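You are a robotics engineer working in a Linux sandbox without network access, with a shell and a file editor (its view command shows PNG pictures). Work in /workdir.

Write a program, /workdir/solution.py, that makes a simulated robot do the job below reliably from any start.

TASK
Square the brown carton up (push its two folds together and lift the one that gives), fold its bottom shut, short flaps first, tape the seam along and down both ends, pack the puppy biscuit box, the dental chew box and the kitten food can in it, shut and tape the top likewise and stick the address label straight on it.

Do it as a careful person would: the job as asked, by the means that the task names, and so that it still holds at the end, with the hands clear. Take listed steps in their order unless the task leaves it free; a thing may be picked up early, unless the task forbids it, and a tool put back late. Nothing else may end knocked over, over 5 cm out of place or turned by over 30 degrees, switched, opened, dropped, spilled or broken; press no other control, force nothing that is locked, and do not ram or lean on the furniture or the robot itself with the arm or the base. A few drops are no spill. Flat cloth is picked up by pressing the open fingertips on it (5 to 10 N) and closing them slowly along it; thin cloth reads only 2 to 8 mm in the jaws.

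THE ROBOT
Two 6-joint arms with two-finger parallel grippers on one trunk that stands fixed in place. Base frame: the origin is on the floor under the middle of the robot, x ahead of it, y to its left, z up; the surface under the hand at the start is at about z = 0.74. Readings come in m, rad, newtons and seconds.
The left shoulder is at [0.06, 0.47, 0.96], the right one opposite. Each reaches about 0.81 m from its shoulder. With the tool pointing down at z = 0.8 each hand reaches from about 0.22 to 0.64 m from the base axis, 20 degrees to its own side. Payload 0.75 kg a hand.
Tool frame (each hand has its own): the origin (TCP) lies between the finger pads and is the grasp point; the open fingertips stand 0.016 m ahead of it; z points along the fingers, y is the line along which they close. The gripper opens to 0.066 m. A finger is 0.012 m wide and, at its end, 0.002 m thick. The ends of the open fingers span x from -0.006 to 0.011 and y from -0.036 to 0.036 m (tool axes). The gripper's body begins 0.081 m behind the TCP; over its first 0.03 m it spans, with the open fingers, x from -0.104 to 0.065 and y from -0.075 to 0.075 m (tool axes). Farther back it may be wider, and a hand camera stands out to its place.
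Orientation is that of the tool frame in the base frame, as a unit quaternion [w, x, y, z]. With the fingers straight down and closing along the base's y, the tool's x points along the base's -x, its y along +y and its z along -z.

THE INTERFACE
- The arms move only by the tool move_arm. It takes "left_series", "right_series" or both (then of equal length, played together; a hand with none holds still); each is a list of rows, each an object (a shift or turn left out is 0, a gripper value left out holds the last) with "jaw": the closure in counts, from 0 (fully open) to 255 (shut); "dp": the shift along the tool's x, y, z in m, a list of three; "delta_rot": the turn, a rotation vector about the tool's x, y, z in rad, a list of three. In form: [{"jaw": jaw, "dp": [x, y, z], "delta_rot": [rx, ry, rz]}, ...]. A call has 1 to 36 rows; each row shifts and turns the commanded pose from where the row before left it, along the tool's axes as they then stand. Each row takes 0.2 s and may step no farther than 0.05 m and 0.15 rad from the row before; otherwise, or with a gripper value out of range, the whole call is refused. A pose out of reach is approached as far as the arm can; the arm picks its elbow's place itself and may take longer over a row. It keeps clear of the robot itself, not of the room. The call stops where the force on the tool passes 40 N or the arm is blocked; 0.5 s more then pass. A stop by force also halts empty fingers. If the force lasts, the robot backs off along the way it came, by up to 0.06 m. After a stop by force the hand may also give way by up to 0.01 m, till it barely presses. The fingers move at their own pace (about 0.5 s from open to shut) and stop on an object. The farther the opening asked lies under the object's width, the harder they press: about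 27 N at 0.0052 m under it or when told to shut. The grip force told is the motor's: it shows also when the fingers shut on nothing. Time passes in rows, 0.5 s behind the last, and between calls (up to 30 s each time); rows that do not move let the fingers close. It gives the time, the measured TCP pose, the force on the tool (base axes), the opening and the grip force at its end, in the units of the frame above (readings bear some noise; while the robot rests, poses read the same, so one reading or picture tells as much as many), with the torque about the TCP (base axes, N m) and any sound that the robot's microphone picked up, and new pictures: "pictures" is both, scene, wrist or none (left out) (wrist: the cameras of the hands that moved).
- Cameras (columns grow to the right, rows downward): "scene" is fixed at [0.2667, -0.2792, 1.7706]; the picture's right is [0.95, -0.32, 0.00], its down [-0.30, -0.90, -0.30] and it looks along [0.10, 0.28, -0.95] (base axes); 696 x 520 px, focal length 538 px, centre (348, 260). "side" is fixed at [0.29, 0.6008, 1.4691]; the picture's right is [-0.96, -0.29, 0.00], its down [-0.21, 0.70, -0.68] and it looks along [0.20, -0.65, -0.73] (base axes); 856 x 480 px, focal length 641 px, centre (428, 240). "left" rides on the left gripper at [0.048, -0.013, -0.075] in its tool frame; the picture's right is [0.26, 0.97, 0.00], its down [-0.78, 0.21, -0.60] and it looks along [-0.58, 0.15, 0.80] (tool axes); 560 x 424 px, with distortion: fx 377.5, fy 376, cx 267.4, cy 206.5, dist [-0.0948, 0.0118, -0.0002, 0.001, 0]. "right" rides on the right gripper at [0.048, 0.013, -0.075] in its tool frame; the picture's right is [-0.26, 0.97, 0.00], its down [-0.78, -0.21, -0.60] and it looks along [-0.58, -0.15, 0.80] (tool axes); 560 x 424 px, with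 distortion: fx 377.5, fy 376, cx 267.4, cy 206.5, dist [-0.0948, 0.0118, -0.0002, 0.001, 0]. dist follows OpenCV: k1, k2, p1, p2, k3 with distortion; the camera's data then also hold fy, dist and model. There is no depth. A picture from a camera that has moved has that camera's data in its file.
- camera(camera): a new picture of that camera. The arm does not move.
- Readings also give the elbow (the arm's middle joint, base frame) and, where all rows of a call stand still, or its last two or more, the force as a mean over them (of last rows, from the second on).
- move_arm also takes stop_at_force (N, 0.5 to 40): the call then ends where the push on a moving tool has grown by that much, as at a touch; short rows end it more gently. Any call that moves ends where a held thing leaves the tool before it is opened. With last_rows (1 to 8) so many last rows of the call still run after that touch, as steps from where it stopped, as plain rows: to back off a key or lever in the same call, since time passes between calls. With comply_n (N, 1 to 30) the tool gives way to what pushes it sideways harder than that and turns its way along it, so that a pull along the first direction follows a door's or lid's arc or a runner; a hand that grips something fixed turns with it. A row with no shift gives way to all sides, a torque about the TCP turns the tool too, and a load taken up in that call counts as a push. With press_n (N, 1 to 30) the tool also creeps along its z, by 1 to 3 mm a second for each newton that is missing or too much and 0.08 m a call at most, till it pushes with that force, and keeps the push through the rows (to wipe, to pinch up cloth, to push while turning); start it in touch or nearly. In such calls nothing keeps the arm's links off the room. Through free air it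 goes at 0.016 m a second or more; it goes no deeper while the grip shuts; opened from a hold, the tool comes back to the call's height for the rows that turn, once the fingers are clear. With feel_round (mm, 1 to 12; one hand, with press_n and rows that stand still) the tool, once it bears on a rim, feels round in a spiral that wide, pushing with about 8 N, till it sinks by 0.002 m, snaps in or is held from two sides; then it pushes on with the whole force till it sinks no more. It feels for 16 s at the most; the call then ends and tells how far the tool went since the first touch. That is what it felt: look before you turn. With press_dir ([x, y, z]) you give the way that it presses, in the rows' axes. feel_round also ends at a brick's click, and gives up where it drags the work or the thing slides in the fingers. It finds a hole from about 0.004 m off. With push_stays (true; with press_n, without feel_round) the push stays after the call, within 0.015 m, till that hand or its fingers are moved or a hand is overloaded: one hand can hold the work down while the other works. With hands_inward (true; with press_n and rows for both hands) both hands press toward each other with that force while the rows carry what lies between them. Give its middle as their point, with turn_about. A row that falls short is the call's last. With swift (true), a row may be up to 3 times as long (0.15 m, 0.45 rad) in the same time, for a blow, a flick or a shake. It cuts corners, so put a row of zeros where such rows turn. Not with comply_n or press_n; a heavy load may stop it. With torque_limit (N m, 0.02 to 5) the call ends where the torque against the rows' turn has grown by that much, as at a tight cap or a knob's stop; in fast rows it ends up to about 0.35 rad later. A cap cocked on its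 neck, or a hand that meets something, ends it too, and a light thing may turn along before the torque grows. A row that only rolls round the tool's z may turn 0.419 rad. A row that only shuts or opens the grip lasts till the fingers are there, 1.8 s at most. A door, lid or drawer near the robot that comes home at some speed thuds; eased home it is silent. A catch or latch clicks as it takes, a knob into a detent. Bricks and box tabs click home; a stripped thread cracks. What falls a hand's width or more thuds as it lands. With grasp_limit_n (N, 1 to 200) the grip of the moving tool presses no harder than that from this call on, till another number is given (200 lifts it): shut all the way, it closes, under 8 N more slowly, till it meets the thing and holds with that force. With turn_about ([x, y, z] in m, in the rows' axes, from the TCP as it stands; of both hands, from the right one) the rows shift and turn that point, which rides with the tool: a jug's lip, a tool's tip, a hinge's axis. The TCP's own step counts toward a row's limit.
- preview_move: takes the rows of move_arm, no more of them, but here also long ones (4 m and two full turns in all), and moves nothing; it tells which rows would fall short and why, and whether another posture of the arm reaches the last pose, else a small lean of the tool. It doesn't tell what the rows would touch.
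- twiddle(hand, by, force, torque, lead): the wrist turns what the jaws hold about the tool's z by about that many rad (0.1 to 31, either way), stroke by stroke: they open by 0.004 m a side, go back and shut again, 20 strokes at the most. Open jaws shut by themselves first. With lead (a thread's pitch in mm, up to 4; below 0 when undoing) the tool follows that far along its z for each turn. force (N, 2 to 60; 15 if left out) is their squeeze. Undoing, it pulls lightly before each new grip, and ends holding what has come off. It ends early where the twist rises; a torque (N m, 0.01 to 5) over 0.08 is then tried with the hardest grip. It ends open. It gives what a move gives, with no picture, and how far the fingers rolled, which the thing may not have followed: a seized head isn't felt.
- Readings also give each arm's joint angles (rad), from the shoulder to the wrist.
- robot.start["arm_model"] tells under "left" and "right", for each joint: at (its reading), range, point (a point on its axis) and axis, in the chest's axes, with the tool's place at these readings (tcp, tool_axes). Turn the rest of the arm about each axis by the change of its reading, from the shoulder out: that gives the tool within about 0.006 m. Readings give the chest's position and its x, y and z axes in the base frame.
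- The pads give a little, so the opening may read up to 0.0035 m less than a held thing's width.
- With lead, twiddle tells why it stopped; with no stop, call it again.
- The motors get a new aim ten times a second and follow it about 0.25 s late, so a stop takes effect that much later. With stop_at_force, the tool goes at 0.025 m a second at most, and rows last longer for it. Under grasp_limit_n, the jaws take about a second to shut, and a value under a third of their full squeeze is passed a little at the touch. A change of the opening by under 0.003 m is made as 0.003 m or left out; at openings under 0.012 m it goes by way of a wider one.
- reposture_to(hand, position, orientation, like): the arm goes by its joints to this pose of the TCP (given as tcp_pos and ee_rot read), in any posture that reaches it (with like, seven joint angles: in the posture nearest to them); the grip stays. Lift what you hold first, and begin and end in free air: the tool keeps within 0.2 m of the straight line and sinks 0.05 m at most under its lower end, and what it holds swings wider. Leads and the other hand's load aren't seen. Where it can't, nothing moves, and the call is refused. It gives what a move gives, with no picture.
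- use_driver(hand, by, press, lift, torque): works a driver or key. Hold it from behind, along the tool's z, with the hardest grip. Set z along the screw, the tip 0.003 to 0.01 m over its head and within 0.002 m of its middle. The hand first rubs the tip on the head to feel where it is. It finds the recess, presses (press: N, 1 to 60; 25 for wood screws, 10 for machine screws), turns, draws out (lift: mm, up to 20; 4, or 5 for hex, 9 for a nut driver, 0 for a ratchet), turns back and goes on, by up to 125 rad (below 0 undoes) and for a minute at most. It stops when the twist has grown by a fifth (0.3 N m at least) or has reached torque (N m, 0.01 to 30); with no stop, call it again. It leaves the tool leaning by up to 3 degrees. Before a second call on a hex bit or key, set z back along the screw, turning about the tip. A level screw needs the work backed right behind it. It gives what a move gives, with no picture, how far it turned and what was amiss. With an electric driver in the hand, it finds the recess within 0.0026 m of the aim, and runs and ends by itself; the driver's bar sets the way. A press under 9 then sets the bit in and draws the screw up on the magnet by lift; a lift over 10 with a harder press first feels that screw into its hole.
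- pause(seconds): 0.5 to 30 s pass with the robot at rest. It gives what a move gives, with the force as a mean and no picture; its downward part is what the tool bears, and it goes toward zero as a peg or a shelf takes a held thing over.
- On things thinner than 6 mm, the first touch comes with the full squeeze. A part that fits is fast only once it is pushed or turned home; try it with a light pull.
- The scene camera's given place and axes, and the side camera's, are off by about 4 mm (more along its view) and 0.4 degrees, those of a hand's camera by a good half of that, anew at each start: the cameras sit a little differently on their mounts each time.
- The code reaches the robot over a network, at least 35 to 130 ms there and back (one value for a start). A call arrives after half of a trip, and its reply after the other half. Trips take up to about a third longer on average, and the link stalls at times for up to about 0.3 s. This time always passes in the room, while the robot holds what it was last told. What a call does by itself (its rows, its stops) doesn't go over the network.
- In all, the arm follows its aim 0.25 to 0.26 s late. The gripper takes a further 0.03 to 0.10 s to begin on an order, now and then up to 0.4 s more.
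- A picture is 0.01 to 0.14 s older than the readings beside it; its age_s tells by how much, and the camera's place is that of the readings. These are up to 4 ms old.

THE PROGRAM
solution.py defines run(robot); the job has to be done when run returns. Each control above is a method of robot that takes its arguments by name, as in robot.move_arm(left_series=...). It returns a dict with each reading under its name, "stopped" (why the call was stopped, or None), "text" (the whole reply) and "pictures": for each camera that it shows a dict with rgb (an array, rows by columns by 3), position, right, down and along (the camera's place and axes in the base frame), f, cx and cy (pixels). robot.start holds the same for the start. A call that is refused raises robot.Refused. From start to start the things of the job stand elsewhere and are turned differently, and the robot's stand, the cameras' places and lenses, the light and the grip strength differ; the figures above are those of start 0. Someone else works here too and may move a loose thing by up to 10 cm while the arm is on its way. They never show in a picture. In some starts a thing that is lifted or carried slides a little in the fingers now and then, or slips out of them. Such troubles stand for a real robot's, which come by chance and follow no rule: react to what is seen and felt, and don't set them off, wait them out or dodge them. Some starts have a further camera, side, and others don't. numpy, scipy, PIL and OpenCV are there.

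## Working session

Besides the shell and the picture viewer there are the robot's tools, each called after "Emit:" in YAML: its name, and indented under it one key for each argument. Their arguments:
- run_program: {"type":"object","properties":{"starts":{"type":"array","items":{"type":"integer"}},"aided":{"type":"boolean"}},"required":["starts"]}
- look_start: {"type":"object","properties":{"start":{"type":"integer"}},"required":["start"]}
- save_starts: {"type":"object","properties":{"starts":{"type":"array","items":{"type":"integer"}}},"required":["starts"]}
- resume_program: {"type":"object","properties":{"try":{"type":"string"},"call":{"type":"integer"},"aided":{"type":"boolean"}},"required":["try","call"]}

Start 0 reads:
time: 0.0
left_tcp_pos: [0.3262, 0.1368, 1.0324]
left_ee_rot: [-0.006, 0.003, 1.0, 0.009]
left_wrist_force: [0.4, -0.2, 0.4]
left_moment: [0.02, -0.02, -0.01]
left_width: 0.066
left_finger_force: 0.1
left_joint angles: [0.897, 0.246, 0.0, 1.34, 0.0, 1.578, 0.89]
left_elbow: [0.142, 0.3682, 1.2369]
right_tcp_pos: [0.3364, -0.1038, 1.0103]
right_ee_rot: [-0.006, -0.003, 1.0, -0.008]
right_wrist_force: [0.0, -0.4, -0.5]
right_moment: [0.0, 0.0, -0.01]
right_width: 0.066
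right_finger_force: 0.0
right_joint angles: [0.923, 0.367, 0.0, 1.234, 0.002, 1.562, 0.918]
right_elbow: [0.158, -0.3399, 1.219]
chest position: [0.0, 0.0, 0.96]
chest axes: [[1.0, -0.0002, 0.0], [0.0002, 1.0, 0.0], [0.0, 0.0, 1.0]]
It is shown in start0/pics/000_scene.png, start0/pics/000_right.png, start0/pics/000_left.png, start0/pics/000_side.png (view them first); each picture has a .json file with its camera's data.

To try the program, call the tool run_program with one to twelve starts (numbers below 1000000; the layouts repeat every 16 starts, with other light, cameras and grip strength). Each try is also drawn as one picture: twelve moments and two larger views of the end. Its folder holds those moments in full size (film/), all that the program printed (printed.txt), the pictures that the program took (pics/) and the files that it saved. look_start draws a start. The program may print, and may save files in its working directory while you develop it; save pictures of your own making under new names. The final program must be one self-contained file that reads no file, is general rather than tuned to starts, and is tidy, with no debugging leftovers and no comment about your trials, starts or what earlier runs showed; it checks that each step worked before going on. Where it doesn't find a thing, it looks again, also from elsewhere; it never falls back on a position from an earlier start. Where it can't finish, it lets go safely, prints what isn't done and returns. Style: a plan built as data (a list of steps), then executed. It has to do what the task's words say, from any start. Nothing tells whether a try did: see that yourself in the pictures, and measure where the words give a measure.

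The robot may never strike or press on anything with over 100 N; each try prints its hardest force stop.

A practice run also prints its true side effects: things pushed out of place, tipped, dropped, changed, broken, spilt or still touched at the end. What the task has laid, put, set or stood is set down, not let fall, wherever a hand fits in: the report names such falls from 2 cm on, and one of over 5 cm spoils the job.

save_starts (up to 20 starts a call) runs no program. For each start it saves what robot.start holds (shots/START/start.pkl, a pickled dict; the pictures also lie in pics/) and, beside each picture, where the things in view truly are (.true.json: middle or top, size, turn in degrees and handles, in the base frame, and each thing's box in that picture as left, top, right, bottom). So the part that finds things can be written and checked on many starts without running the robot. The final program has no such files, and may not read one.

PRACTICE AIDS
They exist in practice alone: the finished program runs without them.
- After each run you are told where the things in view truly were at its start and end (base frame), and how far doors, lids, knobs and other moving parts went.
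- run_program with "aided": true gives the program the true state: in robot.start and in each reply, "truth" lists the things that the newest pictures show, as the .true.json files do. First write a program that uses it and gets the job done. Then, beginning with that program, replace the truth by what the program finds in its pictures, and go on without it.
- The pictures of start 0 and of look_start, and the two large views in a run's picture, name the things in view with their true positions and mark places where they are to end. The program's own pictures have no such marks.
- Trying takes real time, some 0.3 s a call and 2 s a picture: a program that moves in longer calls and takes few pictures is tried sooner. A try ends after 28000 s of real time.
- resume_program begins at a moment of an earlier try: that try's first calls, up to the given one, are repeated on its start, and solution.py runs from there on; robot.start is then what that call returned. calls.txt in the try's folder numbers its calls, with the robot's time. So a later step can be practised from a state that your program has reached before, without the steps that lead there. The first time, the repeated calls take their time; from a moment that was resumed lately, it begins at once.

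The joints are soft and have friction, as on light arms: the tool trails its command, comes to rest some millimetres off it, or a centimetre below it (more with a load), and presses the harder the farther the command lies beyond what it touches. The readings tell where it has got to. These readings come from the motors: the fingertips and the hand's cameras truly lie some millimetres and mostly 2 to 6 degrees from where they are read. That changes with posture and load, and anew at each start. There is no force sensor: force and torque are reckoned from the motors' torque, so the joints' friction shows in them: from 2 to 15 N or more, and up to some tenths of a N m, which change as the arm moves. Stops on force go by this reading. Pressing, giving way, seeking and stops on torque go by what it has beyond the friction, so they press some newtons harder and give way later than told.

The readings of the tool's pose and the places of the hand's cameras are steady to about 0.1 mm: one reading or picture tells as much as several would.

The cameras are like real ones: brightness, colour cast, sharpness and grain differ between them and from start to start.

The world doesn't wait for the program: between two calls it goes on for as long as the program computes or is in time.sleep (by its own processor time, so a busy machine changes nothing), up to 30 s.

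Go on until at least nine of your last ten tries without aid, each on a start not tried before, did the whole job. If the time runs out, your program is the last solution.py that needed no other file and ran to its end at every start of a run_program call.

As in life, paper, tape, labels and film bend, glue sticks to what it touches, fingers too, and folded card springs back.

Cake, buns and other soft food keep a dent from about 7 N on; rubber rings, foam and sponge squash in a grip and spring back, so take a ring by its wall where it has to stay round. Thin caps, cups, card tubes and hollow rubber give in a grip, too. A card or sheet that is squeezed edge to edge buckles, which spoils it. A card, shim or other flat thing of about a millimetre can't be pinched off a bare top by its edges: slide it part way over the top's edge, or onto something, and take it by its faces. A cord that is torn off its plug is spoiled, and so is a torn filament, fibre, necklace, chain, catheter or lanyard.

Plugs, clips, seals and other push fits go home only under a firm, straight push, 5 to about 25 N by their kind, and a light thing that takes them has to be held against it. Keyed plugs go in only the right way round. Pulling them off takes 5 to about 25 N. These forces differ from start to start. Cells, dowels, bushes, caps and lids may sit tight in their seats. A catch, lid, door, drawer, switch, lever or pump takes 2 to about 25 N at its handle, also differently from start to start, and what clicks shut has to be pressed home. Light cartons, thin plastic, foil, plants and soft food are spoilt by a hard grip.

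```bash
cd /workdir; ls -laR . | head -60; cat start0/pics/*.json; nproc; free -g; python3 -V
```

```text
.:
total 16
drwxr-xr-x  4 agent agent 4096 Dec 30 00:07 .
drwxr-xr-x 22 root  root  4096 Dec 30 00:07 ..
drwxr-xr-x  2 agent agent 4096 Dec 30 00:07 pics
drwxr-xr-x  3 agent agent 4096 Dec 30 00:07 start0

./pics:
total 8
drwxr-xr-x 2 agent agent 4096 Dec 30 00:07 .
drwxr-xr-x 4 agent agent 4096 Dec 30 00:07 ..

./start0:
total 12
drwxr-xr-x 3 agent agent 4096 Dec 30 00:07 .
drwxr-xr-x 4 agent agent 4096 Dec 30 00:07 ..
drwxr-xr-x 2 agent agent 4096 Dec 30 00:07 pics

./start0/pics:
total 1884
drwxr-xr-x 2 agent agent   4096 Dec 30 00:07 .
drwxr-xr-x 3 agent agent   4096 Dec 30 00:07 ..
-rw-r--r-- 1 agent agent    276 Jan  1  1970 000_left.json
-rw-r--r-- 1 agent agent 322990 Jan  1  1970 000_left.png
-rw-r--r-- 1 agent agent    277 Jan  1  1970 000_right.json
-rw-r--r-- 1 agent agent 294251 Jan  1  1970 000_right.png
-rw-r--r-- 1 agent agent    198 Jan  1  1970 000_scene.json
-rw-r--r-- 1 agent agent 570874 Jan  1  1970 000_scene.png
-rw-r--r-- 1 agent agent    194 Jan  1  1970 000_side.json
-rw-r--r-- 1 agent agent 712491 Jan  1  1970 000_side.png
{"position": [0.2792, 0.1239, 1.1077], "right": [-0.2509, 0.9678, 0.0181], "down": [0.7836, 0.1921, 0.5908], "along": [0.5684, 0.1624, -0.8066], "f": 377.5, "cx": 267.4, "cy": 206.5, "fy": 376.0, "dist": [-0.0948, 0.0118, -0.0002, 0.001, 0], "model": "radial", "age_s": 0.051}{"position": [0.2911, -0.0899, 1.0857], "right": [0.2508, 0.9679, -0.019], "down": [0.7841, -0.1916, 0.5904], "along": [0.5677, -0.163, -0.8069], "f": 377.5, "cx": 267.4, "cy": 206.5, "fy": 376.0, "dist": [-0.0948, 0.0118, -0.0002, 0.001, 0], "model": "radial", "age_s": 0.051}{"position": [0.2667, -0.2792, 1.7706], "right": [0.9476, -0.3195, 0.0], "down":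 [-0.305, -0.9046, -0.2979], "along": [0.0952, 0.2823, -0.9546], "f": 537.7, "cx": 348.0, "cy": 260.0, "age_s": 0.043}{"position": [0.29, 0.6008, 1.4691], "right": [-0.9561, -0.293, 0.0], "down": [-0.2143, 0.6993, -0.682], "along": [0.1998, -0.6521, -0.7313], "f": 640.8, "cx": 428.0, "cy": 240.0, "age_s": 0.03}2
               total        used        free      shared  buff/cache   available
Mem:               3           0           3           0           0           3
Swap:              0           0           0
Python 3.13.15
```

View /workdir/start0/pics/000_scene.png

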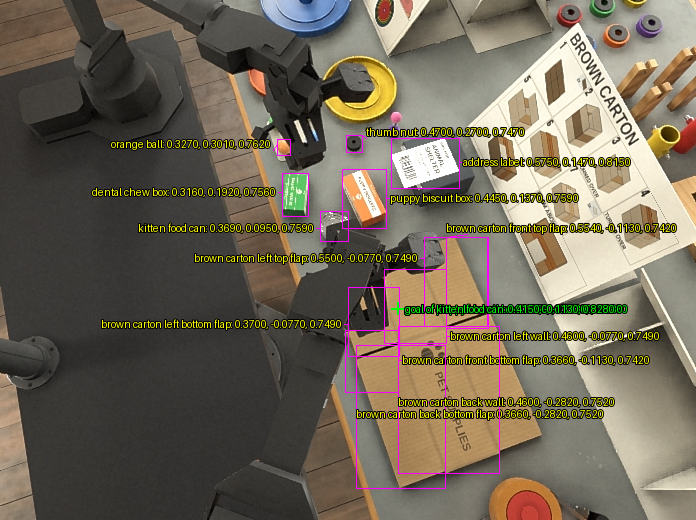

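View /workdir/start0/pics/000_side.png

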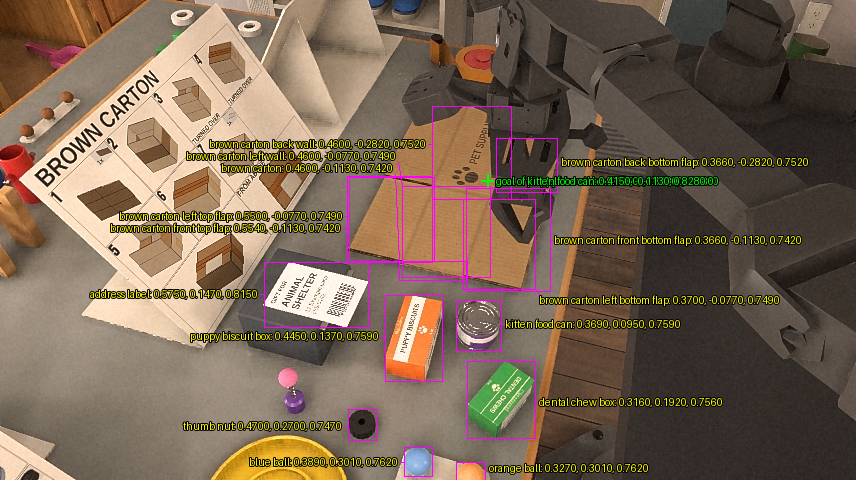

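View /workdir/start0/pics/000_left.png

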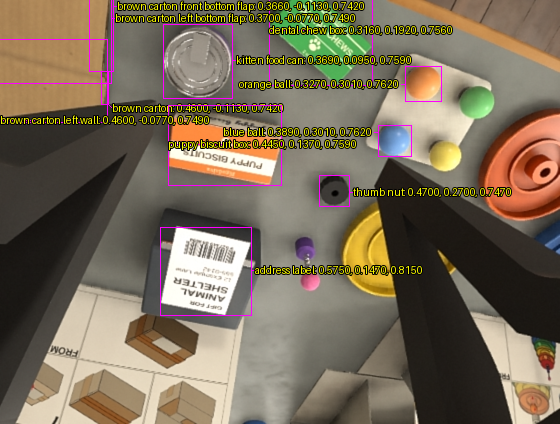

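View /workdir/start0/pics/000_right.png

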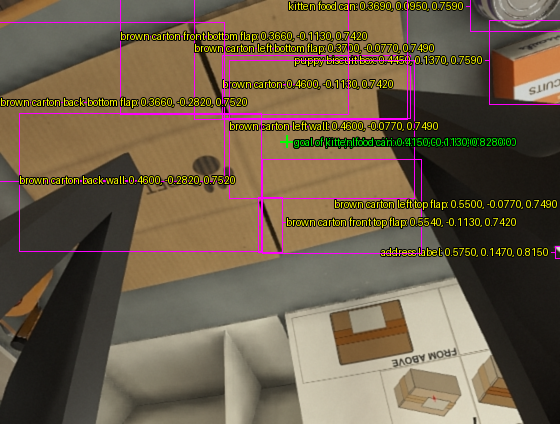

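Emit:
save_starts:
  starts: [0,1,2,3,4,5,6,7,8,9,10,11,12,13,14,15]

```text
shots/0: start.pkl, pics/000_scene.true.json, pics/000_right.true.json, pics/000_left.true.json, pics/000_side.true.json
shots/1: start.pkl, pics/000_scene.true.json, pics/000_right.true.json, pics/000_left.true.json, pics/000_side.true.json
shots/2: start.pkl, pics/000_scene.true.json, pics/000_right.true.json, pics/000_left.true.json, pics/000_side.true.json
shots/3: start.pkl, pics/000_scene.true.json, pics/000_right.true.json, pics/000_left.true.json, pics/000_side.true.json
shots/4: start.pkl, pics/000_scene.true.json, pics/000_right.true.json, pics/000_left.true.json, pics/000_side.true.json
shots/5: start.pkl, pics/000_scene.true.json, pics/000_right.true.json, pics/000_left.true.json, pics/000_side.true.json
shots/6: start.pkl, pics/000_scene.true.json, pics/000_right.true.json, pics/000_left.true.json, pics/000_side.true.json
shots/7: start.pkl, pics/000_scene.true.json, pics/000_right.true.json, pics/000_left.true.json, pics/000_side.true.json
shots/8: start.pkl, pics/000_scene.true.json, pics/000_right.true.json, pics/000_left.true.json, pics/000_side.true.json
shots/9: start.pkl, pics/000_scene.true.json, pics/000_right.true.json, pics/000_left.true.json, pics/000_side.true.json
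shots/10: start.pkl, pics/000_scene.true.json, pics/000_right.true.json, pics/000_left.true.json, pics/000_side.true.json
shots/11: start.pkl, pics/000_scene.true.json, pics/000_right.true.json, pics/000_left.true.json, pics/000_side.true.json
shots/12: start.pkl, pics/000_scene.true.json, pics/000_right.true.json, pics/000_left.true.json, pics/000_side.true.json
shots/13: start.pkl, pics/000_scene.true.json, pics/000_right.true.json, pics/000_left.true.json, pics/000_side.true.json
shots/14: start.pkl, pics/000_scene.true.json, pics/000_right.true.json, pics/000_left.true.json, pics/000_side.true.json
shots/15: start.pkl, pics/000_scene.true.json, pics/000_right.true.json, pics/000_left.true.json, pics/000_side.true.json
```

```bash
cd /workdir; ls shots/0 shots/0/pics; python3 -c "
import json
d=json.load(open('shots/0/pics/000_scene.true.json'))
print(type(d))
for t in (d if isinstance(d,list) else d.items()): print(t)
"
python3 -c "
import pickle
d=pickle.load(open('shots/0/start.pkl','rb'))
for k,v in d.items():
    if k=='pictures': print(k,{a:list(b.keys()) for a,b in v.items()})
    else: print(k,v)
"
```

```text
shots/0:
pics
start.pkl

shots/0/pics:
000_left.json
000_left.png
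000_left.true.json
000_right.json
000_right.png
000_right.true.json
000_scene.json
000_scene.png
000_scene.true.json
000_side.json
000_side.png
000_side.true.json
<class 'dict'>
('time_s', 0.0)
('things', [{'name': 'brown carton', 'centre': [0.46, -0.113, 0.742], 'size': [0.24, 0.101, 0.004], 'yaw': -90.0, 'tilt': 0, 'foot_top_z': [0.74, 0.743]}, {'name': 'puppy biscuit box', 'centre': [0.445, 0.137, 0.759], 'size': [0.105, 0.052, 0.038], 'yaw': -86.0, 'tilt': 0, 'foot_top_z': [0.74, 0.778], 'box': [342, 169, 386, 228]}, {'name': 'brown carton inside', 'top': [0.415, -0.113, 0.828], 'size': [0.228, 0.158], 'yaw': -90.0}, {'name': 'dental chew box', 'centre': [0.316, 0.192, 0.756], 'size': [0.08, 0.045, 0.032], 'yaw': 68.0, 'tilt': 0, 'foot_top_z': [0.74, 0.772], 'box': [282, 173, 308, 216]}, {'name': 'kitten food can', 'centre': [0.369, 0.095, 0.759], 'size': [0.056, 0.056, 0.038], 'yaw': -88.0, 'tilt': 0, 'foot_top_z': [0.74, 0.778], 'box': [320, 211, 348, 241]}, {'name': 'address label', 'centre': [0.575, 0.147, 0.815], 'size': [0.076, 0.114, 0.0], 'yaw': -90.0, 'tilt': 0, 'foot_top_z': [0.814, 0.816], 'box': [391, 138, 459, 188]}, {'name': 'brown carton left bottom flap', 'centre': [0.37, -0.077, 0.749], 'handles': [[0.335, -0.105, 0.75]], 'moves': 'turns', 'axis': [0.0, -1.0, 0.03], 'pivot': [0.413, -0.077, 0.749], 'now': 0.0, 'shut_open': [90.0, 0.0], 'box': [348, 287, 399, 356]}, {'name': 'brown carton front bottom flap', 'centre': [0.366, -0.113, 0.742], 'handles': [[0.331, -0.074, 0.742]], 'moves': 'turns', 'axis': [0.0, 1.0, 0.0], 'pivot': [0.409, -0.113, 0.742], 'now': 0.0, 'shut_open': [90.0, 0.0], 'box': [345, 330, 398, 392]}, {'name': 'brown carton left wall', 'centre': [0.46, -0.077, 0.749], 'moves': 'turns', 'axis': [-1.0, 0.0, 0.0], 'pivot': [0.46, -0.162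, 0.75], 'now': 2.0, 'shut_open': [90.0, 0.0], 'box': [384, 269, 446, 343]}, {'name': 'orange ball', 'centre': [0.327, 0.301, 0.762], 'size': [0.032, 0.032, 0.032], 'yaw': -90.0, 'tilt': 0, 'foot_top_z': [0.746, 0.778], 'box': [277, 139, 290, 155]}, {'name': 'brown carton back bottom flap', 'centre': [0.366, -0.282, 0.752], 'handles': [[0.331, -0.321, 0.752]], 'moves': 'turns', 'axis': [0.0, -1.0, 0.0], 'pivot': [0.409, -0.282, 0.752], 'now': 0.0, 'shut_open': [90.0, 0.0], 'box': [356, 345, 445, 488]}, {'name': 'blue ball', 'centre': [0.389, 0.301, 0.762], 'size': [0.032, 0.032, 0.032], 'yaw': -90.0, 'tilt': 0, 'foot_top_z': [0.746, 0.778]}, {'name': 'brown carton back wall', 'centre': [0.46, -0.282, 0.752], 'moves': 'turns', 'axis': [-1.0, 0.0, 0.0], 'pivot': [0.46, -0.402, 0.75], 'now': 178.0, 'shut_open': [90.0, 0.0], 'box': [398, 326, 499, 473]}, {'name': 'brown carton left top flap', 'centre': [0.55, -0.077, 0.749], 'handles': [[0.585, -0.077, 0.749]], 'moves': 'turns', 'axis': [0.0, 1.0, -0.03], 'pivot': [0.507, -0.077, 0.749], 'now': 0.0, 'shut_open': [90.0, 0.0], 'box': [424, 237, 487, 326]}, {'name': 'brown carton front top flap', 'centre': [0.554, -0.113, 0.742], 'handles': [[0.589, -0.113, 0.742]], 'moves': 'turns', 'axis': [0.0, -1.0, 0.0], 'pivot': [0.511, -0.113, 0.742], 'now': 0.0, 'shut_open': [90.0, 0.0], 'box': [446, 237, 488, 328]}, {'name': 'thumb nut', 'centre': [0.47, 0.27, 0.747], 'size': [0.032, 0.032, 0.014], 'yaw': -90.0, 'tilt': 0, 'foot_top_z': [0.74, 0.754], 'box': [346, 135, 362, 152]}])
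stopped None
text time: 0.0
left_tcp_pos: [0.3262, 0.1368, 1.0324]
left_ee_rot: [-0.006, 0.003, 1.0, 0.009]
left_wrist_force: [0.4, -0.2, 0.4]
left_moment: [0.02, -0.02, -0.01]
left_width: 0.066
left_finger_force: 0.1
left_joint angles: [0.897, 0.246, 0.0, 1.34, 0.0, 1.578, 0.89]
left_elbow: [0.142, 0.3682, 1.2369]
right_tcp_pos: [0.3364, -0.1038, 1.0103]
right_ee_rot: [-0.006, -0.003, 1.0, -0.008]
right_wrist_force: [0.0, -0.4, -0.5]
right_moment: [0.0, 0.0, -0.01]
right_width: 0.066
right_finger_force: 0.0
right_joint angles: [0.923, 0.367, 0.0, 1.234, 0.002, 1.562, 0.918]
right_elbow: [0.158, -0.3399, 1.219]
chest position: [0.0, 0.0, 0.96]
chest axes: [[1.0, -0.0002, 0.0], [0.0002, 1.0, 0.0], [0.0, 0.0, 1.0]]
time 0.0
left_tcp_pos [0.3262, 0.1368, 1.0324]
left_ee_rot [-0.006, 0.003, 1.0, 0.009]
left_wrist_force [0.4, -0.2, 0.4]
left_moment [0.02, -0.02, -0.01]
left_width 0.066
left_finger_force 0.1
left_joint angles [0.897, 0.246, 0.0, 1.34, 0.0, 1.578, 0.89]
left_elbow [0.142, 0.3682, 1.2369]
right_tcp_pos [0.3364, -0.1038, 1.0103]
right_ee_rot [-0.006, -0.003, 1.0, -0.008]
right_wrist_force [0.0, -0.4, -0.5]
right_moment [0.0, 0.0, -0.01]
right_width 0.066
right_finger_force 0.0
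right_joint angles [0.923, 0.367, 0.0, 1.234, 0.002, 1.562, 0.918]
right_elbow [0.158, -0.3399, 1.219]
chest position [0.0, 0.0, 0.96]
chest axes [[1.0, -0.0002, 0.0], [0.0002, 1.0, 0.0], [0.0, 0.0, 1.0]]
pictures {'scene': ['position', 'right', 'down', 'along', 'f', 'cx', 'cy', 'age_s', 'rgb'], 'right': ['position', 'right', 'down', 'along', 'f', 'cx', 'cy', 'fy', 'dist', 'model', 'age_s', 'rgb'], 'left': ['position', 'right', 'down', 'along', 'f', 'cx', 'cy', 'fy', 'dist', 'model', 'age_s', 'rgb'], 'side': ['position', 'right', 'down', 'along', 'f', 'cx', 'cy', 'age_s', 'rgb']}
arm_model {'left': {'at': [0.89692, 0.24539, 0.0, 1.34024, -0.00017, 1.57725, 0.89082], 'range': [[-3.05433, 3.05433], [-1.81514, 1.22173], [0.0, 0.0], [0.03491, 3.10669], [-3.05433, 3.05433], [-1.8326, 2.19911], [-3.05433, 3.05433]], 'point': [[0.06, 0.47, -0.048], [0.06, 0.47, 0.0], [0.06, 0.47, 0.0], [0.1415, 0.3679, 0.2765], [0.2663, 0.2116, 0.2736], [0.3287, 0.1335, 0.2721], [0.3274, 0.1353, 0.1673]], 'axis': [[0.0, 0.0, -1.0], [0.7814, 0.6241, 0.0], [0.0, 0.0, 0.0], [0.7814, 0.6241, 0.0], [-0.624, 0.7813, 0.0149], [0.7814, 0.6241, 0.0002], [0.0132, -0.0168, 0.9998]], 'slides': [False, False, False, False, False, False, False], 'tcp': [0.3262, 0.1369, 0.0724], 'tool_axes': [[-0.9999, 0.0052, 0.0125], [0.0054, 0.9998, 0.0168], [-0.0124, 0.0168, -0.9998]]}, 'right': {'at': [0.92328, 0.366, 0.0, 1.23395, 0.00192, 1.56207, 0.91752], 'range': [[-3.05433, 3.05433], [-1.81514, 1.22173], [0.0, 0.0], [0.03491, 3.10669], [-3.05433, 3.05433], [-1.8326, 2.19911], [-3.05433, 3.05433]], 'point': [[0.06, -0.47, -0.0481], [0.06, -0.47, 0.0], [0.06, -0.47, 0.0], [0.1583, -0.34, 0.2588], [0.2789, -0.1806, 0.253], [0.3392, -0.1008, 0.2501], [0.3377, -0.1024, 0.1453]], 'axis': [[0.0, 0.0, 1.0], [-0.7976, 0.6032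, 0.0], [0.0, 0.0, 0.0], [-0.7976, 0.6032, 0.0], [0.6029, 0.7973, -0.0292], [-0.7976, 0.6032, 0.0018], [-0.0138, -0.0152, -0.9998]], 'slides': [False, False, False, False, False, False, False], 'tcp': [0.3365, -0.1039, 0.0504], 'tool_axes': [[-0.9999, -0.0049, 0.0131], [-0.0051, 0.9999, -0.0151], [-0.013, -0.0152, -0.9998]]}}
```

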